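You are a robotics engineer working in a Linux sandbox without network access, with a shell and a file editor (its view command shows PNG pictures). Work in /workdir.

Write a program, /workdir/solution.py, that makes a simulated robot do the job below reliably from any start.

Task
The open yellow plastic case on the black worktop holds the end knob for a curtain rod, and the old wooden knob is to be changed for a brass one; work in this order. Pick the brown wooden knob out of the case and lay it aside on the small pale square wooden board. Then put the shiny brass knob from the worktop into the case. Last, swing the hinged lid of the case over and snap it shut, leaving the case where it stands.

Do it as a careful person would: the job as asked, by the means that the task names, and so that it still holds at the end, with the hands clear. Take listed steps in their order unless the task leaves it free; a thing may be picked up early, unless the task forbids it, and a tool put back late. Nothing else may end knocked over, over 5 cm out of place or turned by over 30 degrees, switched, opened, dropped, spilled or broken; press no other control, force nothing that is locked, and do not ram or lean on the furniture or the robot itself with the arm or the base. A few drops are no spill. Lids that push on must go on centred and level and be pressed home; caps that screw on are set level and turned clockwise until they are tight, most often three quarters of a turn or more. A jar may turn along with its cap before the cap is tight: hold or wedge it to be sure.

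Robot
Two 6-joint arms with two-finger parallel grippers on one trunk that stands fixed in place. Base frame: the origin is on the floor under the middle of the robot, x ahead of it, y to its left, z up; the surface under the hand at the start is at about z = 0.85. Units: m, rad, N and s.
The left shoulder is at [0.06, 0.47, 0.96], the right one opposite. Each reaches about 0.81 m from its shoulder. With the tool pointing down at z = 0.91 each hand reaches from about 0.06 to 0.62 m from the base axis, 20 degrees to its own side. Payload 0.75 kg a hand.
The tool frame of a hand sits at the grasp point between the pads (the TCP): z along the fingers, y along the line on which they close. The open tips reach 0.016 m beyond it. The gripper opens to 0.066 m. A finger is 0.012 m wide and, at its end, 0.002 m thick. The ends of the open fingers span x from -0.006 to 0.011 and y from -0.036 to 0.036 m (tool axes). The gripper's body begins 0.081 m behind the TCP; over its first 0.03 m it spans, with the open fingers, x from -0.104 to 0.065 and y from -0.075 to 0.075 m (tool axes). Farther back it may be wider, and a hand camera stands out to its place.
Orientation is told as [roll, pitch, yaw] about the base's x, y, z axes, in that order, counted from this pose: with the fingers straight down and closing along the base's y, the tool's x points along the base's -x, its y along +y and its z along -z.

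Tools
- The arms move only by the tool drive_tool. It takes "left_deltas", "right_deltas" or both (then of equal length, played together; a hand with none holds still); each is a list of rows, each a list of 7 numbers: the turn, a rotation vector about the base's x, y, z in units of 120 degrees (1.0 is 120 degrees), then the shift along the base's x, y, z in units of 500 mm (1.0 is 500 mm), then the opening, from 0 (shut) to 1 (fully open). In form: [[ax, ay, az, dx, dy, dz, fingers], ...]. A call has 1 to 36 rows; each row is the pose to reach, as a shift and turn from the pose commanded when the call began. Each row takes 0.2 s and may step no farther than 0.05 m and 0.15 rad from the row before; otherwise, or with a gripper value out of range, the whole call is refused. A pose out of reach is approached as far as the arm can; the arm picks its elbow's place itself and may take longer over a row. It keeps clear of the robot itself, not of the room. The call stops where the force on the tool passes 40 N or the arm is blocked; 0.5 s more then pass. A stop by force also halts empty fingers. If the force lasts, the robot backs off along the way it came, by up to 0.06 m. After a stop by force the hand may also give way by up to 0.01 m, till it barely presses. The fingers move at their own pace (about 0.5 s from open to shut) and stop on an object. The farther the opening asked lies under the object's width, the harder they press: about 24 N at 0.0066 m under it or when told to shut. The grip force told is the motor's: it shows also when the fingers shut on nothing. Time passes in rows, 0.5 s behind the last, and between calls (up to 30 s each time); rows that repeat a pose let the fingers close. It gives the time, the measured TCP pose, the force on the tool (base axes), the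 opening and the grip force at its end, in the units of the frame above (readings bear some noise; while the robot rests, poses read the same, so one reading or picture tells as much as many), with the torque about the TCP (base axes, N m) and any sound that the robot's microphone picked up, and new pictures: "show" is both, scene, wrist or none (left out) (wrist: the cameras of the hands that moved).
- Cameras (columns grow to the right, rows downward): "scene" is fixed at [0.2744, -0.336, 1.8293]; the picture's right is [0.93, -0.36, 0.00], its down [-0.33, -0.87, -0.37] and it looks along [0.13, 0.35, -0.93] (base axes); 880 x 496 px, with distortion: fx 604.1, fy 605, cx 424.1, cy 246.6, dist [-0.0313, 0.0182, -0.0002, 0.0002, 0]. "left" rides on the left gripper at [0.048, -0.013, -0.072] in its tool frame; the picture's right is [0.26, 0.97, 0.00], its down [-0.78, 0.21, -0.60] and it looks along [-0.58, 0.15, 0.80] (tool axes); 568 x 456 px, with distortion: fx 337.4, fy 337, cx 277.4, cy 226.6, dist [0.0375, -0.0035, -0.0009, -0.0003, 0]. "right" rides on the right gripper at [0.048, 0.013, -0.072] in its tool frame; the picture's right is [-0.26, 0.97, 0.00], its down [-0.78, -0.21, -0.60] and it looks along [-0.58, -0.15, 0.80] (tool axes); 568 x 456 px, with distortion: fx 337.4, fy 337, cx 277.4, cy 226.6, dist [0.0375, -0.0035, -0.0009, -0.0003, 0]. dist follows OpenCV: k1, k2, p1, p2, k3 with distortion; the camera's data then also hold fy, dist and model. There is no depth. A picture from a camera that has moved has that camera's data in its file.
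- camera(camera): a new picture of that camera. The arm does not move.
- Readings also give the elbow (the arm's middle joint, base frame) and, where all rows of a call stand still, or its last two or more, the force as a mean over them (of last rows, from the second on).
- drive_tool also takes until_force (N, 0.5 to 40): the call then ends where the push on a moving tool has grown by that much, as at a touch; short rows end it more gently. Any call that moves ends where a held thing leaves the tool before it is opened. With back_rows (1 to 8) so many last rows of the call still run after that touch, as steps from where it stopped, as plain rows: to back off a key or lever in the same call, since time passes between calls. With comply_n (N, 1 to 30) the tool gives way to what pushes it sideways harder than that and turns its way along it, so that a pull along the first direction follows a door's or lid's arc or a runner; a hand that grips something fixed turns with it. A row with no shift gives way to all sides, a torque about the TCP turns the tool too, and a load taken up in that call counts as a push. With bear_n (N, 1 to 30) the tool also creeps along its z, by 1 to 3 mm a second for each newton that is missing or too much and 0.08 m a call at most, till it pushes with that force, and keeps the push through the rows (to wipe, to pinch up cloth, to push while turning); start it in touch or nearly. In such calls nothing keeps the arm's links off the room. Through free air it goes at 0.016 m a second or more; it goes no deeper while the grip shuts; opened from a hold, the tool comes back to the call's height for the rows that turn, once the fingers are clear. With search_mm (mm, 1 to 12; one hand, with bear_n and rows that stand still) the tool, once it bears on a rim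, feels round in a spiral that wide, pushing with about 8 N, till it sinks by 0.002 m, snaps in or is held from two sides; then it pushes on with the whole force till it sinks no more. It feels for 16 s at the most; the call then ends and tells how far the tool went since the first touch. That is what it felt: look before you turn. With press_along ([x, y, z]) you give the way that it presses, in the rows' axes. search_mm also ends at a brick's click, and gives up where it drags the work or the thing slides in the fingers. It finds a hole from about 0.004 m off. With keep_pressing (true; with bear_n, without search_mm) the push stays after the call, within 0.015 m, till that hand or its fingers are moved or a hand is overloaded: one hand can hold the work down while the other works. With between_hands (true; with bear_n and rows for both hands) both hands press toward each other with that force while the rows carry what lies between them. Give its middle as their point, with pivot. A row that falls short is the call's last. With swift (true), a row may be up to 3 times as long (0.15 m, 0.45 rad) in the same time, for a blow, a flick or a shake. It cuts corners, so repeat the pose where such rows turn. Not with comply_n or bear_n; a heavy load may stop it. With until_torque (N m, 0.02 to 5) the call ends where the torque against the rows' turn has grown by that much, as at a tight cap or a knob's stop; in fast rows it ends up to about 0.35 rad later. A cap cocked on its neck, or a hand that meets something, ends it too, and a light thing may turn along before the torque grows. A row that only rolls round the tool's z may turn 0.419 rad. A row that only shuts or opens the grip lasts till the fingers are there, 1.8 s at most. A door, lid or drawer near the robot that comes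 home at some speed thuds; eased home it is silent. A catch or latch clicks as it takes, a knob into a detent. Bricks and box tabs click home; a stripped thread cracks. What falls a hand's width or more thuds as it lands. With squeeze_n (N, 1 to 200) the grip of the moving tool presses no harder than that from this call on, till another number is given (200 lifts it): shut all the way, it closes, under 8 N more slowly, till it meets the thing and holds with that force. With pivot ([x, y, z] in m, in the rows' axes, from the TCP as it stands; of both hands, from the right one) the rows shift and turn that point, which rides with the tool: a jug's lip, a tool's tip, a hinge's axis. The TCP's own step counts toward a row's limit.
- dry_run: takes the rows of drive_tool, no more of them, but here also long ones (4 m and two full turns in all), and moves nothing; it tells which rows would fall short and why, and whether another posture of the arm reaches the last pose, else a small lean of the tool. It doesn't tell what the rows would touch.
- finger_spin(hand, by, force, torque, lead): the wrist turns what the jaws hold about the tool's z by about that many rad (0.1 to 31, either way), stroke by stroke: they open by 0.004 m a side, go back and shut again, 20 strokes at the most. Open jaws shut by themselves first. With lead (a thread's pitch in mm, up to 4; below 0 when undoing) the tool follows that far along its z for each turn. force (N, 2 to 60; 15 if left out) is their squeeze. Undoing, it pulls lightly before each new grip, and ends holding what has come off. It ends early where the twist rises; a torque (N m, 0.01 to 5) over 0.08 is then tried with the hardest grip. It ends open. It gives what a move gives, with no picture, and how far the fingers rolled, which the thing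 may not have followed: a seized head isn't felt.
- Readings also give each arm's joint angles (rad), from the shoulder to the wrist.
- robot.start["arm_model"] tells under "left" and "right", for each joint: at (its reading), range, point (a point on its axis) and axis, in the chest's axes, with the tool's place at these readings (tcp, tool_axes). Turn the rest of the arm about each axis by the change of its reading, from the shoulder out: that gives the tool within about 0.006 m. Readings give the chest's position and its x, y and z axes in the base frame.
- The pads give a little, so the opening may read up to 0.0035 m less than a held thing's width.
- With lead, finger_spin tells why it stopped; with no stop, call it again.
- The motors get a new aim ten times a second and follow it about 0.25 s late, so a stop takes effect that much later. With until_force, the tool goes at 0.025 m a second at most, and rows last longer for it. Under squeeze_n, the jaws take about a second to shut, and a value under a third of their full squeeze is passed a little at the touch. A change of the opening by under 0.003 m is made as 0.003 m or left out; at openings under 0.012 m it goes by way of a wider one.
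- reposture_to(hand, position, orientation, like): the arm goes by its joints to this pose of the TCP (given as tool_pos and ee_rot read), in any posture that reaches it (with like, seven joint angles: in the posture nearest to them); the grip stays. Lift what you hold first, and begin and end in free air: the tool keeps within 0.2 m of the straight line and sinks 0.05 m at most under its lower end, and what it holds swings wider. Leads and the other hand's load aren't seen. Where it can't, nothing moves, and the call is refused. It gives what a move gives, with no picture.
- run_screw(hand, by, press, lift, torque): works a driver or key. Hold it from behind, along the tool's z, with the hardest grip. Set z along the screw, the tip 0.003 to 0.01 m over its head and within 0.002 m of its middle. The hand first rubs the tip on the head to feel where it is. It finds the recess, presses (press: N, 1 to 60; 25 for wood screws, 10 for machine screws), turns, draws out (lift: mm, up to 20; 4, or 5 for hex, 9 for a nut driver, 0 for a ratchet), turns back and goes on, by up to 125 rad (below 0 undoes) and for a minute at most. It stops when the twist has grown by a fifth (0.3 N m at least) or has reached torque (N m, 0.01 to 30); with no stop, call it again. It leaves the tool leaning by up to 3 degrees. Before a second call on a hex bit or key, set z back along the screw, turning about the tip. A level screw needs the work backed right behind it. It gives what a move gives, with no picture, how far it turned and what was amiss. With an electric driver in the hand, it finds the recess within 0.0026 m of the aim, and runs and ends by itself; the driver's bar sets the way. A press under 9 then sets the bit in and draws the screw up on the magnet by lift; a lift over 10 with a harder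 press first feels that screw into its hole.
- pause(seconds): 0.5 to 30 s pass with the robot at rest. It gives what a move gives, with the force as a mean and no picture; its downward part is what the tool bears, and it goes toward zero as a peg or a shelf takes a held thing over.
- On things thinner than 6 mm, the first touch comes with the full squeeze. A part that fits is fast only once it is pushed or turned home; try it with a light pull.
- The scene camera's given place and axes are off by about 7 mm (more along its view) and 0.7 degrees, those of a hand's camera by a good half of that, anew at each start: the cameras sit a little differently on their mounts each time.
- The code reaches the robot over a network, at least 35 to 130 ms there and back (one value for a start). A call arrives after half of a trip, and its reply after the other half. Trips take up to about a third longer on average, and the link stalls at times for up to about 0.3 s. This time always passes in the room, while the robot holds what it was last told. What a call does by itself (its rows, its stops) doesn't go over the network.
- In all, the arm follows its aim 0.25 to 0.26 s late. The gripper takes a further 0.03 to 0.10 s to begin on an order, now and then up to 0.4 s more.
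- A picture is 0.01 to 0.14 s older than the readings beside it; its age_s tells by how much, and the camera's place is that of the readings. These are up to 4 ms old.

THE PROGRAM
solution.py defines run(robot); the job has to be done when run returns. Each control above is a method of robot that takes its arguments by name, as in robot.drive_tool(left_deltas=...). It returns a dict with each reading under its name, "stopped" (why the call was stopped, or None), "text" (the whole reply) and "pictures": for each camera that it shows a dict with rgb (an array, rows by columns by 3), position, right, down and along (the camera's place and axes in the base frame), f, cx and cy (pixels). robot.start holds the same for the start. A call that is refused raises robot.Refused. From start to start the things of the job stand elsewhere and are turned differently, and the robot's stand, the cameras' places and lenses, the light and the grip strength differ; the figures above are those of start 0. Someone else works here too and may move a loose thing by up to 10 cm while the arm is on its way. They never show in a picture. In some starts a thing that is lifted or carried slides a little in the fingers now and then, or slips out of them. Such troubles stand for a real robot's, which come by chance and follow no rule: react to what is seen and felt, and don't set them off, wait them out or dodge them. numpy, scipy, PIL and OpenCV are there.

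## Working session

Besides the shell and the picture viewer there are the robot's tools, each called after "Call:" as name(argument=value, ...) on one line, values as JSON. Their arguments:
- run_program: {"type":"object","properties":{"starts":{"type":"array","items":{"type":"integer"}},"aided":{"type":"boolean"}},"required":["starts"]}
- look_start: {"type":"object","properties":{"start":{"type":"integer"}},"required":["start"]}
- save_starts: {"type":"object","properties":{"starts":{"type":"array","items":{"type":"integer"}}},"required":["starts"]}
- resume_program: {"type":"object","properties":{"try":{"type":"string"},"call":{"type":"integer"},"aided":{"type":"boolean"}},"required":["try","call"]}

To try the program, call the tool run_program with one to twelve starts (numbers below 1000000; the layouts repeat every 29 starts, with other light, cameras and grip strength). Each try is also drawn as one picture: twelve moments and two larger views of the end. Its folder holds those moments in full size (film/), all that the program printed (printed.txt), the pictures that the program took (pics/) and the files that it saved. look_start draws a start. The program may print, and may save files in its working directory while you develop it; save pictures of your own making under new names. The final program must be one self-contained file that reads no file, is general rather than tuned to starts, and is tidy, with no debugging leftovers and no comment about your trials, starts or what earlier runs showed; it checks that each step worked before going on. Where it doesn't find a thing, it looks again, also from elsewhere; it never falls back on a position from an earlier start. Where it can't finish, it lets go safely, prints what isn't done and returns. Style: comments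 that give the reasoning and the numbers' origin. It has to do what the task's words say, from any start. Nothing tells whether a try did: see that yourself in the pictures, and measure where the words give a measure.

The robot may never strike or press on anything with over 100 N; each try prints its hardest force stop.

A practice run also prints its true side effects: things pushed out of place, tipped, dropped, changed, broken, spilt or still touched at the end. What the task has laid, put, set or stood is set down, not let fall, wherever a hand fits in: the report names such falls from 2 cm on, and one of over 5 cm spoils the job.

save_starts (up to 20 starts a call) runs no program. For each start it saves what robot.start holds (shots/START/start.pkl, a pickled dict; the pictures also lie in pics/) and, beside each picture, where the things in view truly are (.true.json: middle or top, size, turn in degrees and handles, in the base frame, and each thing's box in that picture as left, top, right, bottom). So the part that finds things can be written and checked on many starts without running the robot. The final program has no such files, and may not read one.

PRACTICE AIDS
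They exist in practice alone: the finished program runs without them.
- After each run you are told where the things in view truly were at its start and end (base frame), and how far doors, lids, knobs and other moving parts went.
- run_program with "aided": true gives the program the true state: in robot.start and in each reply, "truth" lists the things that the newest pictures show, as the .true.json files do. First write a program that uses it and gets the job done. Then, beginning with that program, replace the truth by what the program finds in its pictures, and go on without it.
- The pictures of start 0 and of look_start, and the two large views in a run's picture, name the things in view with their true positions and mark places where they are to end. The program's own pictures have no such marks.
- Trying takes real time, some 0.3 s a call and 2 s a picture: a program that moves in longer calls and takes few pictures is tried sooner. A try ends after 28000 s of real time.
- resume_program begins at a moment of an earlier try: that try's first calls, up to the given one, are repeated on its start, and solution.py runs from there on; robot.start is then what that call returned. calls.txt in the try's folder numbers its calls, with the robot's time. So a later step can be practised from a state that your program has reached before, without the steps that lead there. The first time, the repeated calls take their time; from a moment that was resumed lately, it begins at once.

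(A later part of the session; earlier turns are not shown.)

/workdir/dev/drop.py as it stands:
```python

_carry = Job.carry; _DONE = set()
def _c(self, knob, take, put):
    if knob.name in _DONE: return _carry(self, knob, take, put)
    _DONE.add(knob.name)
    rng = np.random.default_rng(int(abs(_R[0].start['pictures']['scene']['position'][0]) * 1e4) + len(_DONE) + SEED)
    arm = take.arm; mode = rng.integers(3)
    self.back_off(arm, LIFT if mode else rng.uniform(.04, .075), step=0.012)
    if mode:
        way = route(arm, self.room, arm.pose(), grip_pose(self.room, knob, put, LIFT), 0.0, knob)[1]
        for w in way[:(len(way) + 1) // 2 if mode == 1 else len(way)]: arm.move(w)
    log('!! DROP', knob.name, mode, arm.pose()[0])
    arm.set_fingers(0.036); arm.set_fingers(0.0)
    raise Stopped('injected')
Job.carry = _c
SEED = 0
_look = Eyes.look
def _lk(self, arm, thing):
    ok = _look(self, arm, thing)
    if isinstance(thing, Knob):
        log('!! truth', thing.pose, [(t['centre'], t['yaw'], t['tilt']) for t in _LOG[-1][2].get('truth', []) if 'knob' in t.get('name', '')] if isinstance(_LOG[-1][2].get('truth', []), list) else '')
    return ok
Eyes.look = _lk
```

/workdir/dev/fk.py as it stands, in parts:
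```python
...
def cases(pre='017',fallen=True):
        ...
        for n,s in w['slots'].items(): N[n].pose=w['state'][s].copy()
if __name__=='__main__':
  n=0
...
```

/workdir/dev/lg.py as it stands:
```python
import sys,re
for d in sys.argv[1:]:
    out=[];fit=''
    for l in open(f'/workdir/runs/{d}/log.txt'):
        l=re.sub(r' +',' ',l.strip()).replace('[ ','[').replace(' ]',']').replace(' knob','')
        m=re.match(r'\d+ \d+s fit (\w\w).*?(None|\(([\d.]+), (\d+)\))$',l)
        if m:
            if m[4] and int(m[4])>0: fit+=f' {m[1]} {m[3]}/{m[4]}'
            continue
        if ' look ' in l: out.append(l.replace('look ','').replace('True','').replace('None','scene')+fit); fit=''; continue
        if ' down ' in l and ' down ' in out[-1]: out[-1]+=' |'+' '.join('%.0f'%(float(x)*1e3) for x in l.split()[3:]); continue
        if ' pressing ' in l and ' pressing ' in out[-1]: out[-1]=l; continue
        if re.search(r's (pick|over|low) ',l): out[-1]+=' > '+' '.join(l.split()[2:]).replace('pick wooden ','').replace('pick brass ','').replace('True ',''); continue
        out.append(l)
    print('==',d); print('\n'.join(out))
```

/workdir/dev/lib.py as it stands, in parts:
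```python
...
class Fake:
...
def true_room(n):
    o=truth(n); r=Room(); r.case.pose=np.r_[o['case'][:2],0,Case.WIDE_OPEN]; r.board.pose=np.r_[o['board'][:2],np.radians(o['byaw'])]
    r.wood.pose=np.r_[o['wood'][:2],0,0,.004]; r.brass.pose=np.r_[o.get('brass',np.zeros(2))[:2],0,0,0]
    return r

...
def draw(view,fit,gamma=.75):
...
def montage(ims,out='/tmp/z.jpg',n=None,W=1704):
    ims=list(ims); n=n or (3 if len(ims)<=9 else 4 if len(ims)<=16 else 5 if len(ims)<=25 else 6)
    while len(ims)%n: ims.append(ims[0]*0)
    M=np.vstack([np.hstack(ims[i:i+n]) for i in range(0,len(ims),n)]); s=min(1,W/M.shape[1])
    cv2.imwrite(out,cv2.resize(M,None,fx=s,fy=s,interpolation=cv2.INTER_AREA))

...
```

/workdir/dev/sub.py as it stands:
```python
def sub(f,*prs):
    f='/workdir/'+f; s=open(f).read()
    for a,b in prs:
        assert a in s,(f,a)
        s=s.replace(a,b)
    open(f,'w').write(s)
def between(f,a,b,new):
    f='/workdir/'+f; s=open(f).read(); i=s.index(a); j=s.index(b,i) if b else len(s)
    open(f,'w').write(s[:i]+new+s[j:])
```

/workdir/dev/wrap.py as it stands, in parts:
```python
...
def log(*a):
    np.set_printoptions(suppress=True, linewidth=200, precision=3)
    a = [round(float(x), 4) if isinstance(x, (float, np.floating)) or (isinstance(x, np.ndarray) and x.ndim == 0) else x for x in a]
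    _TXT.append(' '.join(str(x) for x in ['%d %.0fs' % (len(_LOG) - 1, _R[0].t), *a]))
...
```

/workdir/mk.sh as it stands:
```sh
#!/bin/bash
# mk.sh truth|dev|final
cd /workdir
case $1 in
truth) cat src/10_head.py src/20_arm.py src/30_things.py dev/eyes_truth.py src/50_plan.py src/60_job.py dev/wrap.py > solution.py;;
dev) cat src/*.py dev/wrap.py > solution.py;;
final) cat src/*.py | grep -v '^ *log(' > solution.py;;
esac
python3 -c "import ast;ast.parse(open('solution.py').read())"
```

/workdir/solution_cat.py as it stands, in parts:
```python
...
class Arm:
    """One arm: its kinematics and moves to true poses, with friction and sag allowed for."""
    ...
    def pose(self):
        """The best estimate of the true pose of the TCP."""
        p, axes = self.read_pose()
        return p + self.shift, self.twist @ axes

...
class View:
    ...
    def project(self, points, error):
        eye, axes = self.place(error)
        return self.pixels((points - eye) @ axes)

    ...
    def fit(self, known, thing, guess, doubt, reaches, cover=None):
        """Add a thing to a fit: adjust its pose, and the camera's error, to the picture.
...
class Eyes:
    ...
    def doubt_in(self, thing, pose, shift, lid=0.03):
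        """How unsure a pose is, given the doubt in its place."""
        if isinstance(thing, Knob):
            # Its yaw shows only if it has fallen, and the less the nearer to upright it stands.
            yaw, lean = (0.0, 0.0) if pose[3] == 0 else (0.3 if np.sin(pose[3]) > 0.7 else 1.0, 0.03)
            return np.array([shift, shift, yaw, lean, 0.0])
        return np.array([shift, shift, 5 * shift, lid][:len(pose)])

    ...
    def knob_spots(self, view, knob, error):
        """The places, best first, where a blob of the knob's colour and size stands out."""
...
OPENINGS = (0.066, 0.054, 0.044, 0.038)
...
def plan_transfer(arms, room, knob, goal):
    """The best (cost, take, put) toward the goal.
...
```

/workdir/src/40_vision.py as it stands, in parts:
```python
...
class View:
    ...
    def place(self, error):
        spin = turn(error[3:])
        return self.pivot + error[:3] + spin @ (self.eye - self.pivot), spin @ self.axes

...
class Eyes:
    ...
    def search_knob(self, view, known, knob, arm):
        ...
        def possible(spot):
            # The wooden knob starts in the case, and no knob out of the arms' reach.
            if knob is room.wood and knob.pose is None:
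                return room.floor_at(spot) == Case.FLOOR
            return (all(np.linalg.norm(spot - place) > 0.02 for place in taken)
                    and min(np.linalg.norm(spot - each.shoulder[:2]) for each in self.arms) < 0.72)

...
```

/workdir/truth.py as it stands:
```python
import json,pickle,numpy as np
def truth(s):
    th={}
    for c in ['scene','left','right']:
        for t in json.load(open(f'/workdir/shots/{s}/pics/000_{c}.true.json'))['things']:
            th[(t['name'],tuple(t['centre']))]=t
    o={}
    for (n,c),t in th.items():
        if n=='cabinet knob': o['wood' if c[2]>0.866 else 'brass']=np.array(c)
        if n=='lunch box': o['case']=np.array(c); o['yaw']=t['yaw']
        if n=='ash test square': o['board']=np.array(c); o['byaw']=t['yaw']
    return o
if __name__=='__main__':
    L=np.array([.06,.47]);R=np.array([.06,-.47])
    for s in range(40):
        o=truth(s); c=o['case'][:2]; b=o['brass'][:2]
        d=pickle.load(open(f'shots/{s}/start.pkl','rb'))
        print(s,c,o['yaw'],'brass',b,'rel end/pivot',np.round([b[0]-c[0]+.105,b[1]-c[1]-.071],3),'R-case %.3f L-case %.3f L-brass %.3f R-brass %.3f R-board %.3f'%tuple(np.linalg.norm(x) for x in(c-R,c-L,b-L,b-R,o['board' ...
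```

Call:
run_program(starts=[66,88,93,98], aided=true)

```text
start 66: the program ran to its end; ended at 156 s after 74 calls; force stops 0; side effects: knob was dropped, not set down; cabinet knob was let fall 5 cm into its place; picture: runs/018_start66/film.png
truly, at the start (base frame, m): cabinet knob middle [0.55, 0.05, 0.868], turned -90.0 degrees; ash test square middle [0.381, -0.245, 0.856], turned -163.0 degrees; cabinet knob middle [0.509, 0.355, 0.864], turned 67.0 degrees; lunch box middle [0.55, 0.05, 0.871], turned 0.0 degrees; lunch box lid middle [0.55, 0.162, 0.96], turned to 105.0 degrees (shut 0.0, open 105.0); timber moisture meter switch middle [0.596, 0.295, 0.885], turned to -0.0 degrees (shut 0.0, open 50.0); driver pack release button middle [0.579, 0.398, 0.887], slid to -0.0 (shut 0.0, open 0.004); timber moisture meter middle [0.626, 0.295, 0.863], turned 0.0 degrees
truly, at the end (base frame, m): ash test square middle [0.381, -0.245, 0.856], turned -163.0 degrees; cabinet knob middle [0.509, 0.355, 0.864], turned 67.0 degrees; lunch box middle [0.55, 0.05, 0.872], turned 0.0 degrees; lunch box lid middle [0.55, 0.162, 0.96], turned to 105.0 degrees (shut 0.0, open 105.0); dusty laminate panel middle [0.4, -0.67, 0.859], turned -90.0 degrees; rail with started screws third screw middle [0.555, -0.45, 0.905], slid to 0.0 (shut 0.0, open 0.022); rail with started screws second screw middle [0.555, -0.39, 0.905], slid to 0.0 (shut 0.0, open 0.022); rail with started screws first screw middle [0.555, -0.33, 0.905], slid to 0.0 (shut 0.0, open 0.022); rail with started screws middle [0.555, -0.39, 0.87], turned -90.0 degrees; driver pack release button middle [0.579, 0.398, 0.887], slid to -0.0 (shut 0.0, open 0.004); cordless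 tool battery pack middle [0.589, 0.454, 0.887], turned -90.0 degrees
truly, parts that move: lunch box lid turns from 0 (shut) to 105 (open) degrees: 105 at the start, 105 to 105 on the way, 105 at the end; timber moisture meter switch turns from 0 (shut) to 50 (open) degrees: -0 at the start, -0 to -0 on the way, -0 at the end; driver pack release button slides from 0 (shut) to 4 (open) mm: -0 at the start, -0 to -0 on the way, -0 at the end; rail with started screws third screw slides from 0 (shut) to 22 (open) mm: 0 at the start, 0 to 0 on the way, 0 at the end; rail with started screws second screw slides from 0 (shut) to 22 (open) mm: 0 at the start, 0 to 0 on the way, 0 at the end; rail with started screws first screw slides from 0 (shut) to 22 (open) mm: 0 at the start, 0 to 0 on the way, 0 at the end; worktop second top drawer slides from 0 (shut) to 367 (open) mm: 0 at the start, 0 to 0 on the way, 0 at the end; cordless screwdriver trigger slides from 0 (shut) to 7 (open) mm: -0 at the start, -0 to -0 on the way, -0 at the end
Stopped while moving the wooden knob: injected
Not done: the wooden knob is nowhere to be seen

start 88: the program ran to its end; ended at 238 s after 127 calls; force stops 0; side effects: knob was dropped, not set down; cabinet knob was let fall 6 cm into its place; picture: runs/018_start88/film.png
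truly, at the start (base frame, m): cabinet knob middle [0.5, 0.0, 0.868], turned -90.0 degrees; ash test square middle [0.436, -0.235, 0.856], turned 93.0 degrees; cabinet knob middle [0.442, 0.235, 0.864], turned -36.0 degrees; lunch box middle [0.5, 0.0, 0.871], turned 0.0 degrees; lunch box lid middle [0.5, 0.112, 0.96], turned to 105.0 degrees (shut 0.0, open 105.0); timber moisture meter switch middle [0.546, 0.245, 0.885], turned to -0.0 degrees (shut 0.0, open 50.0); driver pack release button middle [0.529, 0.348, 0.887], slid to -0.0 (shut 0.0, open 0.004); timber moisture meter middle [0.576, 0.245, 0.863], turned 0.0 degrees; rail with started screws first screw middle [0.505, -0.38, 0.905], slid to 0.0 (shut 0.0, open 0.022); cordless tool battery pack middle [0.539, 0.404, 0.887], turned -90.0 degrees
truly, at the end (base frame, m): cabinet knob middle [0.43, -0.234, 0.876], turned -100.0 degrees; ash test square middle [0.436, -0.235, 0.856], turned 93.0 degrees; lunch box middle [0.5, 0.0, 0.872], turned 0.0 degrees; lunch box lid middle [0.5, 0.112, 0.96], turned to 105.0 degrees (shut 0.0, open 105.0); rail with started screws third screw middle [0.505, -0.5, 0.905], slid to 0.0 (shut 0.0, open 0.022); rail with started screws second screw middle [0.505, -0.44, 0.905], slid to 0.0 (shut 0.0, open 0.022); rail with started screws first screw middle [0.505, -0.38, 0.905], slid to 0.0 (shut 0.0, open 0.022); rail with started screws middle [0.505, -0.44, 0.87], turned -90.0 degrees; dusty laminate panel middle [0.35, -0.72, 0.859], turned -90.0 degrees; cordless tool battery pack middle [0.539, 0.404, 0.887], turned -90.0 degrees; driver pack release button middle [0.529, 0.348, 0.887], slid to -0.0 (shut 0.0, open 0.004); laser distance meter measure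 button middle [0.555, 0.54, 0.881], slid to -0.0 (shut 0.0, open 0.005); laser distance meter middle [0.57, 0.54, 0.863], turned 0.0 degrees
truly, parts that move: lunch box lid turns from 0 (shut) to 105 (open) degrees: 105 at the start, 105 to 105 on the way, 105 at the end; timber moisture meter switch turns from 0 (shut) to 50 (open) degrees: -0 at the start, -0 to -0 on the way, -0 at the end; driver pack release button slides from 0 (shut) to 4 (open) mm: -0 at the start, -0 to -0 on the way, -0 at the end; rail with started screws first screw slides from 0 (shut) to 22 (open) mm: 0 at the start, 0 to 0 on the way, 0 at the end; laser distance meter measure button slides from 0 (shut) to 5 (open) mm: -0 at the start, -0 to -0 on the way, -0 at the end; rail with started screws third screw slides from 0 (shut) to 22 (open) mm: 0 at the start, 0 to 0 on the way, 0 at the end; rail with started screws second screw slides from 0 (shut) to 22 (open) mm: 0 at the start, 0 to 0 on the way, 0 at the end; worktop second top drawer slides from 0 (shut) to 367 (open) mm: 0 at the start, 0 to 0 on the way, 0 at the end
Stopped while moving the wooden knob: injected
Stopped while moving the brass knob: injected
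Not done: the brass knob is nowhere to be seen

start 93: the program ran to its end; ended at 242 s after 121 calls; force stops 0; side effects: knob was dropped, not set down; cabinet knob was let fall 7 cm into its place; picture: runs/018_start93/film.png
truly, at the start (base frame, m): cabinet knob middle [0.5, 0.05, 0.868], turned -90.0 degrees; ash test square middle [0.464, -0.154, 0.856], turned -96.0 degrees; cabinet knob middle [0.379, 0.325, 0.864], turned -114.0 degrees; lunch box middle [0.5, 0.05, 0.871], turned 0.0 degrees; lunch box lid middle [0.5, 0.162, 0.96], turned to 105.0 degrees (shut 0.0, open 105.0); timber moisture meter switch middle [0.546, 0.295, 0.885], turned to -0.0 degrees (shut 0.0, open 50.0); driver pack release button middle [0.529, 0.398, 0.887], slid to -0.0 (shut 0.0, open 0.004); timber moisture meter middle [0.576, 0.295, 0.863], turned 0.0 degrees; rail with started screws first screw middle [0.505, -0.33, 0.905], slid to 0.0 (shut 0.0, open 0.022); cordless tool battery pack middle [0.539, 0.454, 0.887], turned -90.0 degrees; rail with started screws second screw middle [0.505, -0.39, 0.905], slid to 0.0 (shut 0.0, open 0.022)
truly, at the end (base frame, m): cabinet knob middle [0.458, -0.154, 0.876], turned -90.0 degrees; ash test square middle [0.465, -0.153, 0.856], turned -96.0 degrees; lunch box middle [0.5, 0.05, 0.872], turned 0.0 degrees; lunch box lid middle [0.5, 0.162, 0.96], turned to 105.0 degrees (shut 0.0, open 105.0); rail with started screws third screw middle [0.505, -0.45, 0.905], slid to 0.0 (shut 0.0, open 0.022); rail with started screws second screw middle [0.505, -0.39, 0.905], slid to 0.0 (shut 0.0, open 0.022); dusty laminate panel middle [0.35, -0.67, 0.859], turned -90.0 degrees; rail with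 started screws first screw middle [0.505, -0.33, 0.905], slid to 0.0 (shut 0.0, open 0.022); rail with started screws middle [0.505, -0.39, 0.87], turned -90.0 degrees; driver pack release button middle [0.529, 0.398, 0.887], slid to -0.0 (shut 0.0, open 0.004); cordless tool battery pack middle [0.539, 0.454, 0.887], turned -90.0 degrees; laser distance meter measure button middle [0.555, 0.59, 0.881], slid to -0.0 (shut 0.0, open 0.005); timber moisture meter switch middle [0.546, 0.295, 0.885], turned to -0.0 degrees (shut 0.0, open 50.0); laser distance meter middle [0.57, 0.59, 0.863], turned 0.0 degrees
truly, parts that move: lunch box lid turns from 0 (shut) to 105 (open) degrees: 105 at the start, 105 to 105 on the way, 105 at the end; timber moisture meter switch turns from 0 (shut) to 50 (open) degrees: -0 at the start, -0 to -0 on the way, -0 at the end; driver pack release button slides from 0 (shut) to 4 (open) mm: -0 at the start, -0 to -0 on the way, -0 at the end; rail with started screws first screw slides from 0 (shut) to 22 (open) mm: 0 at the start, 0 to 0 on the way, 0 at the end; rail with started screws second screw slides from 0 (shut) to 22 (open) mm: 0 at the start, 0 to 0 on the way, 0 at the end; laser distance meter measure button slides from 0 (shut) to 5 (open) mm: -0 at the start, -0 to -0 on the way, -0 at the end; rail with started screws third screw slides from 0 (shut) to 22 (open) mm: 0 at the start, 0 to 0 on the way, 0 at the end; cordless screwdriver trigger slides from 0 (shut) to 7 (open) mm: -0 at the start, -0 to -0 on the way, -0 at the end
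Stopped while moving the wooden knob: injected
Stopped while moving the brass knob: injected
Not done: the brass knob is nowhere to be seen

start 98: the program ran to its end; ended at 261 s after 128 calls; force stops 0; side effects: cabinet knob was let fall 4 cm into its place; picture: runs/018_start98/film.png
truly, at the start (base frame, m): cabinet knob middle [0.5, 0.0, 0.868], turned -90.0 degrees; ash test square middle [0.33, -0.287, 0.856], turned -120.0 degrees; cabinet knob middle [0.311, 0.277, 0.864], turned 17.0 degrees; lunch box middle [0.5, 0.0, 0.871], turned 0.0 degrees; lunch box lid middle [0.5, 0.112, 0.96], turned to 105.0 degrees (shut 0.0, open 105.0); timber moisture meter switch middle [0.546, 0.245, 0.885], turned to -0.0 degrees (shut 0.0, open 50.0); rail with started screws first screw middle [0.505, -0.38, 0.905], slid to 0.0 (shut 0.0, open 0.022); timber moisture meter middle [0.576, 0.245, 0.863], turned 0.0 degrees; driver pack release button middle [0.529, 0.348, 0.887], slid to -0.0 (shut 0.0, open 0.004)
truly, at the end (base frame, m): cabinet knob middle [0.33, -0.305, 0.876], turned 173.0 degrees; ash test square middle [0.329, -0.288, 0.856], turned -120.0 degrees; lunch box middle [0.5, 0.0, 0.872], turned 0.0 degrees; lunch box lid middle [0.5, 0.112, 0.96], turned to 105.0 degrees (shut 0.0, open 105.0); rail with started screws second screw middle [0.505, -0.44, 0.905], slid to 0.0 (shut 0.0, open 0.022); rail with started screws third screw middle [0.505, -0.5, 0.905], slid to 0.0 (shut 0.0, open 0.022); rail with started screws first screw middle [0.505, -0.38, 0.905], slid to 0.0 (shut 0.0, open 0.022); rail with started screws middle [0.505, -0.44, 0.87], turned -90.0 degrees; cordless tool battery pack middle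 [0.539, 0.404, 0.887], turned -90.0 degrees; dusty laminate panel middle [0.35, -0.72, 0.859], turned -90.0 degrees; driver pack release button middle [0.529, 0.348, 0.887], slid to -0.0 (shut 0.0, open 0.004); laser distance meter measure button middle [0.555, 0.54, 0.881], slid to -0.0 (shut 0.0, open 0.005); laser distance meter middle [0.57, 0.54, 0.863], turned 0.0 degrees; plywood backing board middle [0.6, -0.46, 0.859], turned -90.0 degrees
truly, parts that move: lunch box lid turns from 0 (shut) to 105 (open) degrees: 105 at the start, 105 to 105 on the way, 105 at the end; timber moisture meter switch turns from 0 (shut) to 50 (open) degrees: -0 at the start, -0 to -0 on the way, -0 at the end; rail with started screws first screw slides from 0 (shut) to 22 (open) mm: 0 at the start, 0 to 0 on the way, 0 at the end; driver pack release button slides from 0 (shut) to 4 (open) mm: -0 at the start, -0 to -0 on the way, -0 at the end; laser distance meter measure button slides from 0 (shut) to 5 (open) mm: -0 at the start, -0 to -0 on the way, -0 at the end; rail with started screws second screw slides from 0 (shut) to 22 (open) mm: 0 at the start, 0 to 0 on the way, 0 at the end; rail with started screws third screw slides from 0 (shut) to 22 (open) mm: 0 at the start, 0 to 0 on the way, 0 at the end; worktop second top drawer slides from 0 (shut) to 367 (open) mm: 0 at the start, 0 to 0 on the way, 0 at the end
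Stopped while moving the wooden knob: injected
Stopped while moving the brass knob: injected
Not done: the brass knob is nowhere to be seen
```

```bash
cd /workdir; python3 - <<'E'
import pickle,re
for n in(66,88,93,98):
    d=f'/workdir/runs/018_start{n}'; L=pickle.load(open(d+'/log.pkl','rb')); p=None; print(n)
    D={int(l.split()[0]):' '.join(l.split()[2:]) for l in open(d+'/log.txt') if 'DROP' in l or 'thud' in l}
    for i,(m,k,o) in enumerate(L):
        if i in D: print('  ',i,D[i],[round(x,2) for x in o.get('left_ee_rot',[])],[round(x,2) for x in o.get('right_ee_rot',[])])
        K=[(t['centre'],t['tilt']) for t in o.get('truth',[]) if 'knob' in t['name']]
        if any(0<i-j<10 for j in D) and 'truth' in o and K!=p: print('    ',i,K); p=K
E
```

```text
66
   20 !! DROP wooden knob 2 [ 0.33 -0.041 0.945] [0.01, -0.59, -0.17] [0.02, -0.05, 0.0]
     21 [([0.31, 0.041, 0.857], 172), ([0.509, 0.355, 0.864], 0)]
     22 [([0.31, 0.039, 0.832], 180), ([0.509, 0.355, 0.864], 0)]
88
   16 !! DROP wooden knob 1 [ 0.486 -0.032 0.951] [-0.02, -0.05, 0.0] [0.0, -0.46, 1.18]
     17 [([0.488, -0.031, 0.868], 0), ([0.442, 0.235, 0.864], 0)]
   69 !! DROP brass knob 1 [ 0.298 -0.002 0.94 ] [0.0, -0.63, 0.09] [0.05, -0.12, -0.01]
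     70 [([0.43, -0.234, 0.876], 0), ([0.345, -0.001, 0.859], 172)]
     71 [([0.43, -0.234, 0.876], 0), ([0.346, -0.001, 0.832], 180)]
     78 [([0.43, -0.234, 0.876], 0)]
93
   15 !! DROP wooden knob 0 [0.488 0.011 0.935] [-0.02, -0.05, 0.01] [0.02, -0.54, 1.2]
     16 [([0.49, 0.019, 0.868], 0), ([0.379, 0.325, 0.864], 0)]
   60 !! DROP brass knob 1 [0.34 0.043 0.944] [0.03, -0.46, 0.26] [0.02, -0.09, -0.01]
     61 [([0.458, -0.154, 0.876], 0), ([0.342, -0.054, 0.857], 172)]
     62 [([0.458, -0.154, 0.876], 0), ([0.341, -0.052, 0.832], 180)]
98
   24 !! DROP wooden knob 0 [ 0.448 -0.04 0.936] [-0.02, -0.06, 0.0] [0.23, -0.03, 0.01]
     25 [([0.435, -0.002, 0.868], 79), ([0.311, 0.277, 0.864], 0)]
   69 !! DROP brass knob 0 [0.278 0.26 0.932] [-0.07, -0.61, 0.26] [-0.02, -0.08, 0.01]
     70 [([0.33, -0.305, 0.876], 79), ([0.318, 0.305, 0.86], 172)]
     71 [([0.33, -0.305, 0.876], 79), ([0.319, 0.306, 0.832], 180)]
     78 [([0.33, -0.305, 0.876], 79)]
```

```bash
cd /workdir; sed -i 's/^SEED = 0/SEED = 7/; s/mode = rng.integers(3)/mode = 0/; s/rng.uniform(.04, .075)/rng.uniform(.035, .065)/' dev/drop.py; ./mk.sh dev; cat dev/drop.py >> solution.py
```

```text
(no output)
```

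Call:
run_program(starts=[72,76,91,133], aided=true)

```text
start 72: the program ran to its end; ended at 204 s after 117 calls; force stops 0; side effects: none; picture: runs/019_start72/film.png
truly, at the start (base frame, m): cabinet knob middle [0.5, 0.0, 0.868], turned -90.0 degrees; ash test square middle [0.328, -0.325, 0.856], turned 75.0 degrees; cabinet knob middle [0.374, 0.101, 0.864], turned -114.0 degrees; lunch box middle [0.5, 0.0, 0.871], turned 0.0 degrees; lunch box lid middle [0.5, 0.112, 0.96], turned to 105.0 degrees (shut 0.0, open 105.0); timber moisture meter switch middle [0.546, 0.245, 0.885], turned to -0.0 degrees (shut 0.0, open 50.0); rail with started screws first screw middle [0.505, -0.38, 0.905], slid to 0.0 (shut 0.0, open 0.022); timber moisture meter middle [0.576, 0.245, 0.863], turned 0.0 degrees; driver pack release button middle [0.529, 0.348, 0.887], slid to -0.0 (shut 0.0, open 0.004)
truly, at the end (base frame, m): cabinet knob middle [0.327, -0.325, 0.876], turned -103.0 degrees; ash test square middle [0.328, -0.325, 0.856], turned 75.0 degrees; lunch box middle [0.5, 0.0, 0.872], turned 0.0 degrees; lunch box lid middle [0.5, -0.003, 0.917], turned to -0.0 degrees (shut 0.0, open 105.0); rail with started screws second screw middle [0.505, -0.44, 0.905], slid to 0.0 (shut 0.0, open 0.022); rail with started screws third screw middle [0.505, -0.5, 0.905], slid to 0.0 (shut 0.0, open 0.022); rail with started screws first screw middle [0.505, -0.38, 0.905], slid to 0.0 (shut 0.0, open 0.022); rail with started screws middle [0.505, -0.44, 0.87], turned -90.0 degrees; dusty laminate panel middle [0.35, -0.72, 0.859], turned -90.0 degrees; cordless tool battery pack middle [0.539, 0.404, 0.887], turned -90.0 degrees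; driver pack release button middle [0.529, 0.348, 0.887], slid to -0.0 (shut 0.0, open 0.004); laser distance meter measure button middle [0.555, 0.54, 0.881], slid to -0.0 (shut 0.0, open 0.005); laser distance meter middle [0.57, 0.54, 0.863], turned 0.0 degrees
truly, parts that move: lunch box lid turns from 0 (shut) to 105 (open) degrees: 105 at the start, -0 to 105 on the way, -0 at the end; timber moisture meter switch turns from 0 (shut) to 50 (open) degrees: -0 at the start, -0 to -0 on the way, -0 at the end; rail with started screws first screw slides from 0 (shut) to 22 (open) mm: 0 at the start, 0 to 0 on the way, 0 at the end; driver pack release button slides from 0 (shut) to 4 (open) mm: -0 at the start, -0 to -0 on the way, -0 at the end; laser distance meter measure button slides from 0 (shut) to 5 (open) mm: -0 at the start, -0 to -0 on the way, -0 at the end; rail with started screws third screw slides from 0 (shut) to 22 (open) mm: 0 at the start, 0 to 0 on the way, 0 at the end; rail with started screws second screw slides from 0 (shut) to 22 (open) mm: 0 at the start, 0 to 0 on the way, 0 at the end; worktop second top drawer slides from 0 (shut) to 367 (open) mm: 0 at the start, 0 to 0 on the way, 0 at the end
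Stopped while moving the wooden knob: injected
Stopped while moving the brass knob: injected
Done: wooden knob on the board, brass knob in the case, lid snapped shut.

start 76: the program ran to its end; ended at 126 s after 56 calls; force stops 0; side effects: none; picture: runs/019_start76/film.png
truly, at the start (base frame, m): cabinet knob middle [0.55, 0.0, 0.868], turned -90.0 degrees; ash test square middle [0.332, -0.193, 0.856], turned -157.0 degrees; cabinet knob middle [0.364, 0.281, 0.864], turned -6.0 degrees; lunch box middle [0.55, 0.0, 0.871], turned 0.0 degrees; lunch box lid middle [0.55, 0.112, 0.96], turned to 105.0 degrees (shut 0.0, open 105.0); timber moisture meter switch middle [0.596, 0.245, 0.885], turned to -0.0 degrees (shut 0.0, open 50.0); driver pack release button middle [0.579, 0.348, 0.887], slid to -0.0 (shut 0.0, open 0.004); timber moisture meter middle [0.626, 0.245, 0.863], turned 0.0 degrees; cordless tool battery pack middle [0.589, 0.404, 0.887], turned -90.0 degrees
truly, at the end (base frame, m): cabinet knob middle [0.605, 0.015, 0.868], turned -93.0 degrees; ash test square middle [0.332, -0.193, 0.856], turned -157.0 degrees; cabinet knob middle [0.364, 0.281, 0.864], turned -6.0 degrees; lunch box middle [0.55, 0.0, 0.872], turned 0.0 degrees; lunch box lid middle [0.55, 0.112, 0.96], turned to 105.0 degrees (shut 0.0, open 105.0); rail with started screws third screw middle [0.555, -0.5, 0.905], slid to 0.0 (shut 0.0, open 0.022); rail with started screws second screw middle [0.555, -0.44, 0.905], slid to 0.0 (shut 0.0, open 0.022); rail with started screws first screw middle [0.555, -0.38, 0.905], slid to 0.0 (shut 0.0, open 0.022); dusty laminate panel middle [0.4, -0.72, 0.859], turned -90.0 degrees; rail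 with started screws middle [0.555, -0.44, 0.87], turned -90.0 degrees; cordless tool battery pack middle [0.589, 0.404, 0.887], turned -90.0 degrees; driver pack release button middle [0.579, 0.348, 0.887], slid to -0.0 (shut 0.0, open 0.004)
truly, parts that move: lunch box lid turns from 0 (shut) to 105 (open) degrees: 105 at the start, 105 to 105 on the way, 105 at the end; timber moisture meter switch turns from 0 (shut) to 50 (open) degrees: -0 at the start, -0 to -0 on the way, -0 at the end; driver pack release button slides from 0 (shut) to 4 (open) mm: -0 at the start, -0 to -0 on the way, -0 at the end; rail with started screws third screw slides from 0 (shut) to 22 (open) mm: 0 at the start, 0 to 0 on the way, 0 at the end; worktop second top drawer slides from 0 (shut) to 367 (open) mm: 0 at the start, 0 to 0 on the way, 0 at the end; worktop second middle drawer slides from 0 (shut) to 367 (open) mm: 0 at the start, 0 to 0 on the way, 0 at the end; worktop first top drawer slides from 0 (shut) to 367 (open) mm: 0 at the start, 0 to 0 on the way, 0 at the end; cordless screwdriver trigger slides from 0 (shut) to 7 (open) mm: -0 at the start, -0 to -0 on the way, -0 at the end
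Not done: the wooden knob is nowhere to be seen

start 91: the program ran to its end; ended at 251 s after 125 calls; force stops 0; side effects: none; picture: runs/019_start91/film.png
truly, at the start (base frame, m): cabinet knob middle [0.5, 0.0, 0.868], turned -90.0 degrees; ash test square middle [0.478, -0.196, 0.856], turned -58.0 degrees; cabinet knob middle [0.281, 0.161, 0.864], turned 106.0 degrees; lunch box middle [0.5, 0.0, 0.871], turned 0.0 degrees; lunch box lid middle [0.5, 0.112, 0.96], turned to 105.0 degrees (shut 0.0, open 105.0); timber moisture meter switch middle [0.546, 0.245, 0.885], turned to -0.0 degrees (shut 0.0, open 50.0); timber moisture meter middle [0.576, 0.245, 0.863], turned 0.0 degrees; driver pack release button middle [0.529, 0.348, 0.887], slid to -0.0 (shut 0.0, open 0.004); rail with started screws first screw middle [0.505, -0.38, 0.905], slid to 0.0 (shut 0.0, open 0.022)
truly, at the end (base frame, m): cabinet knob middle [0.482, -0.194, 0.876], turned -108.0 degrees; ash test square middle [0.478, -0.196, 0.856], turned -58.0 degrees; lunch box middle [0.5, 0.0, 0.872], turned 0.0 degrees; lunch box lid middle [0.5, 0.112, 0.96], turned to 105.0 degrees (shut 0.0, open 105.0); rail with started screws third screw middle [0.505, -0.5, 0.905], slid to 0.0 (shut 0.0, open 0.022); rail with started screws second screw middle [0.505, -0.44, 0.905], slid to 0.0 (shut 0.0, open 0.022); rail with started screws first screw middle [0.505, -0.38, 0.905], slid to 0.0 (shut 0.0, open 0.022); rail with started screws middle [0.505, -0.44, 0.87], turned -90.0 degrees; dusty laminate panel middle [0.35, -0.72, 0.859], turned -90.0 degrees; cordless tool battery pack middle [0.539, 0.404, 0.887], turned -90.0 degrees; driver pack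 release button middle [0.529, 0.348, 0.887], slid to -0.0 (shut 0.0, open 0.004); laser distance meter measure button middle [0.555, 0.54, 0.881], slid to -0.0 (shut 0.0, open 0.005); laser distance meter middle [0.57, 0.54, 0.863], turned 0.0 degrees; plywood backing board middle [0.6, -0.46, 0.859], turned -90.0 degrees
truly, parts that move: lunch box lid turns from 0 (shut) to 105 (open) degrees: 105 at the start, 105 to 105 on the way, 105 at the end; timber moisture meter switch turns from 0 (shut) to 50 (open) degrees: -0 at the start, -0 to -0 on the way, -0 at the end; driver pack release button slides from 0 (shut) to 4 (open) mm: -0 at the start, -0 to -0 on the way, -0 at the end; rail with started screws first screw slides from 0 (shut) to 22 (open) mm: 0 at the start, 0 to 0 on the way, 0 at the end; laser distance meter measure button slides from 0 (shut) to 5 (open) mm: -0 at the start, -0 to -0 on the way, -0 at the end; rail with started screws third screw slides from 0 (shut) to 22 (open) mm: 0 at the start, 0 to 0 on the way, 0 at the end; rail with started screws second screw slides from 0 (shut) to 22 (open) mm: 0 at the start, 0 to 0 on the way, 0 at the end; cordless screwdriver trigger slides from 0 (shut) to 7 (open) mm: -0 at the start, -0 to -0 on the way, -0 at the end
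Stopped while moving the wooden knob: injected
Stopped while moving the brass knob: injected
Not done: the brass knob is nowhere to be seen

start 133: the program ran to its end; ended at 257 s after 137 calls; force stops 0; side effects: none; picture: runs/019_start133/film.png
truly, at the start (base frame, m): cabinet knob middle [0.5, -0.05, 0.868], turned -90.0 degrees; ash test square middle [0.317, -0.33, 0.856], turned 122.0 degrees; cabinet knob middle [0.421, 0.068, 0.864], turned -29.0 degrees; lunch box middle [0.5, -0.05, 0.871], turned 0.0 degrees; lunch box lid middle [0.5, 0.062, 0.96], turned to 105.0 degrees (shut 0.0, open 105.0); timber moisture meter switch middle [0.546, 0.195, 0.885], turned to -0.0 degrees (shut 0.0, open 50.0); driver pack release button middle [0.529, 0.298, 0.887], slid to -0.0 (shut 0.0, open 0.004); rail with started screws first screw middle [0.505, -0.43, 0.905], slid to 0.0 (shut 0.0, open 0.022); timber moisture meter middle [0.576, 0.195, 0.863], turned 0.0 degrees; cordless tool battery pack middle [0.539, 0.354, 0.887], turned -90.0 degrees
truly, at the end (base frame, m): cabinet knob middle [0.318, -0.326, 0.876], turned -93.0 degrees; ash test square middle [0.317, -0.33, 0.856], turned 122.0 degrees; lunch box middle [0.5, -0.049, 0.872], turned 0.0 degrees; lunch box lid middle [0.5, -0.052, 0.917], turned to -0.0 degrees (shut 0.0, open 105.0); rail with started screws second screw middle [0.505, -0.49, 0.905], slid to 0.0 (shut 0.0, open 0.022); rail with started screws first screw middle [0.505, -0.43, 0.905], slid to 0.0 (shut 0.0, open 0.022); rail with started screws third screw middle [0.505, -0.55, 0.905], slid to 0.0 (shut 0.0, open 0.022); rail with started screws middle [0.505, -0.49, 0.87], turned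 -90.0 degrees; laser distance meter measure button middle [0.555, 0.49, 0.881], slid to -0.0 (shut 0.0, open 0.005); cordless tool battery pack middle [0.539, 0.354, 0.887], turned -90.0 degrees; driver pack release button middle [0.529, 0.298, 0.887], slid to -0.0 (shut 0.0, open 0.004); dusty laminate panel middle [0.35, -0.77, 0.859], turned -90.0 degrees; laser distance meter middle [0.57, 0.49, 0.863], turned 0.0 degrees
truly, parts that move: lunch box lid turns from 0 (shut) to 105 (open) degrees: 105 at the start, -0 to 105 on the way, -0 at the end; timber moisture meter switch turns from 0 (shut) to 50 (open) degrees: -0 at the start, -0 to -0 on the way, -0 at the end; driver pack release button slides from 0 (shut) to 4 (open) mm: -0 at the start, -0 to -0 on the way, -0 at the end; rail with started screws first screw slides from 0 (shut) to 22 (open) mm: 0 at the start, 0 to 0 on the way, 0 at the end; laser distance meter measure button slides from 0 (shut) to 5 (open) mm: -0 at the start, -0 to -0 on the way, -0 at the end; rail with started screws second screw slides from 0 (shut) to 22 (open) mm: 0 at the start, 0 to 0 on the way, 0 at the end; rail with started screws third screw slides from 0 (shut) to 22 (open) mm: 0 at the start, 0 to 0 on the way, 0 at the end; worktop second top drawer slides from 0 (shut) to 367 (open) mm: 0 at the start, 0 to 0 on the way, 0 at the end
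Stopped while moving the wooden knob: injected
Stopped while moving the brass knob: injected
Done: wooden knob on the board, brass knob in the case, lid snapped shut.
```

```bash
cd /workdir; python3 dev/lg.py 019_start76 | grep -v truth | cut -c1-120 | head -24;  grep -E "truth" runs/019_start76/log.txt | head -4 | cut -c1-140; python3 - <<'E'
import pickle,re
for n in(91,):
    d=f'/workdir/runs/019_start{n}'; L=pickle.load(open(d+'/log.pkl','rb')); p=None; print(n)
    D={int(l.split()[0]):' '.join(l.split()[2:]) for l in open(d+'/log.txt') if 'DROP' in l or 'thud' in l}
    for i,(m,k,o) in enumerate(L):
        if i in D: print('  ',i,D[i])
        K=[(t['centre'],t['tilt']) for t in o.get('truth',[]) if 'knob' in t['name']]
        if any(0<i-j<10 for j in D) and 'truth' in o and K!=p: print('    ',i,K); p=K
E
```

```text
== 019_start76
3 6s scene yellow case  ye 0.97/107 pa 0.9/80
4 6s scene pale board  ye 0.96/107 pa 0.9/80
5 6s scene wooden  ye 0.95/106 pa 0.89/80 wo 0.95/30
5 6s plan wooden [0.568 -0.002 0. 0. 0.004] right 5.9176 [33. 36. 0. -6.] 0.038 0.066 pale board [-0. 0. 0.]
7 15s right wooden  ye 0.75/97 wo 0.92/75
10 17s right wooden False wo 0.05/77 ye 0.82/79 wo 0.1/78
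12 20s right wooden False ye 0.76/86 wo 0.14/74
14 26s scene wooden False ye 0.96/106 pa 0.89/80 wo 0.63/27
15 30s best right 0.1647 [0.463 -0.095 1.048] [0.321 0.299 -0.899]
16 30s right wooden False ye 0.97/89 wo 0.13/58
18 37s best left 0.0 [0.341 0.305 1.09] [0. 0. -1.]
19 37s left wooden False ye 0.94/41 wo 0.46/53
21 45s best right 0.0015 [0.516 -0.356 1.09] [0. 0. -1.]
22 45s right wooden False wo 0.37/47
23 50s best right 0.0 [0.195 -0.246 1.09] [0. 0. -1.]
24 50s right wooden False ye 0.98/60 pa 0.99/59 wo 0.23/32
25 56s best right 0.1647 [0.466 -0.095 1.048] [0.322 0.297 -0.899]
26 56s right wooden False ye 0.96/88 wo 0.14/59
29 65s best left 0.1386 [0.463 0.232 1.061] [0.129 -0.317 -0.94]
30 65s left wooden False ye 0.94/78 wo 0.04/30
31 69s best left 0.2059 [0.562 0.243 1.048] [0.209 -0.385 -0.899]
32 69s left wooden False ye 0.91/69 wo 0.29/36
33 75s best left 0.0 [0.263 0.326 1.09] [0. 0. -1.]
5 6s !! truth [ 0.568 -0.002  0.     0.     0.004] [([0.55, 0.0, 0.868], -90.0, 0), ([0.364, 0.281, 0.864], -6.0, 0)]
7 15s !! truth [ 0.563 -0.001  0.     0.     0.004] [([0.55, 0.0, 0.868], -90.0, 0), ([0.364, 0.281, 0.864], -6.0, 0)]
10 17s !! truth [ 0.563 -0.001  0.     0.     0.004] [([0.605, 0.015, 0.868], -93.0, 0), ([0.364, 0.281, 0.864], -6.0, 0)]
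12 20s !! truth [ 0.563 -0.001  0.     0.     0.004] [([0.605, 0.015, 0.868], -93.0, 0), ([0.364, 0.281, 0.864], -6.0, 0)]
91
   24 !! DROP wooden knob 0 [ 0.443 -0.013 0.913]
     25 [([0.445, -0.004, 0.868], 0), ([0.281, 0.161, 0.864], 0)]
   68 !! DROP brass knob 0 [0.279 0.124 0.905]
     69 [([0.482, -0.194, 0.876], 0), ([0.259, 0.09, 0.862], 172)]
     70 [([0.482, -0.194, 0.876], 0), ([0.259, 0.092, 0.832], 180)]
```

```bash
cd /workdir/dev; python3 - <<'E'
from fk import *
ims=[]
for d,i,E,v,known,k,arm,t in cases('019_start76',False):
    if i not in(12,14,16,26): continue
    c=np.array(t['centre'])+[.014,0,0]; sp=E.knob_spots(v,k,known.state[:6]); pose=np.r_[c[:2],0,0,.004]
    f=v.fit(known,k,pose,E.doubt_in(k,pose,.02),E.FINE if arm else (4,3,2),E.room.case)
    print(i,'%.2f/%d'%(f.support,f.samples),f.state[6:8],[(j,s) for j,s in enumerate(sp) if np.linalg.norm(s-c[:2])<.03],np.linalg.norm(c[:2]-[.06,-.47]))
    im=draw(v,f); u=v.project(c[None],known.state[:6])[0].round().astype(int); r=110 if arm else 50
    ims.append(cv2.resize(cv2.copyMakeBorder(im,r,r,r,r,0)[u[1]:u[1]+2*r,u[0]:u[0]+2*r],(280,280)))
montage(ims,n=4)
E
```

```text
12 0.88/79 [0.619 0.012] [(0, array([0.629, 0.018]))] 0.7400716181559728
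14 0.98/30 [0.623 0.013] [(0, array([0.626, 0.015]))] 0.7400716181559728
16 0.91/53 [0.622 0.012] [(0, array([0.632, 0.018]))] 0.7400716181559728
26 0.88/52 [0.622 0.012] [(0, array([0.629, 0.018]))] 0.7400716181559728
```

View /tmp/z.jpg

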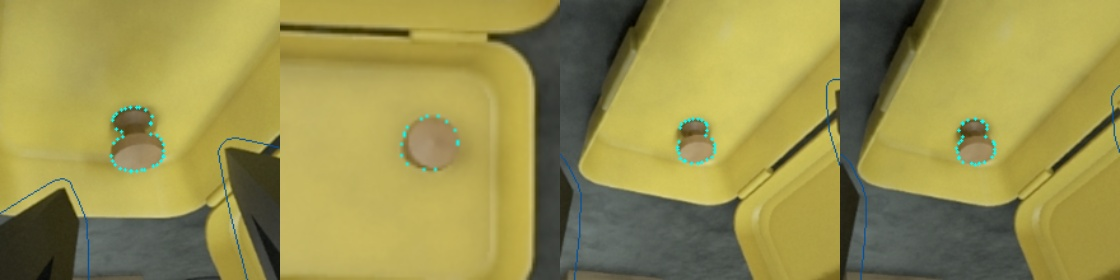

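```bash
cd /workdir/dev; python3 - <<'E'
from sub import *
sub('src/40_vision.py',('''for each in self.arms) < 0.72''','''for each in self.arms) < 0.79'''))
E
cat > p2.py <<'E'
from lib import *
from multiprocessing import Pool
from collections import Counter
def one(a):
    n,dx,dy=a; r=true_room(n); rob=Fake(n); arms=[Arm(rob,'left'),Arm(rob,'right')]
    r.wood.pose[:2]=r.case.pose[:2]+[dx,dy]
    c,t,p=plan_transfer(arms,r,r.wood,r.board)
    return '  ---  ' if t is None else '%2.0f%s%2.0f%s%d'%(t.cost,t.arm.side[0],np.degrees(t.slant[0]),'s' if p.place.on is r.case else ' ',OPENINGS.index(t.opening))
if __name__=='__main__':
    C={}
    for n in range(29):
        try: C.setdefault(tuple(true_room(n).case.pose[:2].round(2).tolist()),[]).append(n)
        except Exception: pass
    print(C)
    X=[-.08,-.06,.0,.04,.055,.07,.08]; Y=[.044,.03,.015,0,-.015,-.03,-.044]
    with Pool(2) as P:
      for n in map(int,sys.argv[1:]):
        o=P.map(one,[(n,x,y) for y in Y for x in X]); print(n,true_room(n).case.pose[:2],X)
        for j,y in enumerate(Y): print('%6.3f'%y,' | '.join(o[j*7:j*7+7]))
E
OMP_NUM_THREADS=1 timeout 570 python3 p2.py 18 8
```

```text
{(0.5, -0.05): [0, 12, 15, 17, 20, 24, 26], (0.5, 0.0): [1, 2, 3, 4, 5, 10, 11, 13, 14, 16, 19, 23, 27], (0.5, 0.05): [6, 7, 22, 25], (0.55, 0.05): [8, 28], (0.5, -0.1): [9], (0.55, 0.0): [18, 21]}
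18 [0.55 0.  ] [-0.08, -0.06, 0.0, 0.04, 0.055, 0.07, 0.08]
 0.044   ---   |  8r36 3 | 10r36 3 | 17r44 3 |   ---   |   ---   |   ---  
 0.030 11r20 3 |  5r26 3 |  4r40 3 |  5r48 3 |  7r52 3 |  9r52 3 |   ---  
 0.015  8r10 1 |  3r20 1 |  2r36 0 |  3r48 2 |  5r52 3 |  7r52 3 |   ---  
 0.000  7r10 1 |  3r40 3 |  3r36 3 |  4r44 3 |  5r48 3 |  7r48 3 | 12r56 2
-0.015  8r10 3 |  3r26 3 |  3r32 0 |  5r36 0 |  6r40 1 |  9r52 3 | 11r56 3
-0.030 13r10 3 |  5r20 3 |  4r26 0 |  7r32 0 |  9r36 1 | 11r40 3 | 16r52 3
-0.044   ---   | 11r10 3 | 10r20 2 | 15r26 3 |   ---   |   ---   |   ---  
8 [0.55 0.05] [-0.08, -0.06, 0.0, 0.04, 0.055, 0.07, 0.08]
 0.044   ---   | 16r36 3 |   ---   |   ---   |   ---   |   ---   |   ---  
 0.030   ---   |  7r36 2 |  9r48 3 |  7l44s3 |  8l48s3 | 11l52s3 | 16l56s3
 0.015 15r20 3 |  5r32 1 |  8r40 0 |  5l44s2 |  5l48s3 |  8l48s3 | 11l56s2
 0.000 13r20 2 |  6r32 3 |  2l32s0 |  3l44s1 |  5l48s1 |  8l48s1 | 11l56s1
-0.015 11r20 3 |  6r32 3 |  6r36 0 |  4l40s2 |  4l48s2 |  8l48s2 | 12l56s3
-0.030  9l10s3 |  7r26 3 |  8r32 0 |  6l48s3 |  7l52s3 |  9l52s3 | 12l52s3
-0.044   ---   |  7l20s3 | 10l26s3 |   ---   |   ---   |   ---   |   ---  
```

```bash
cd /workdir; ./mk.sh dev
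```

```text
(no output)
```

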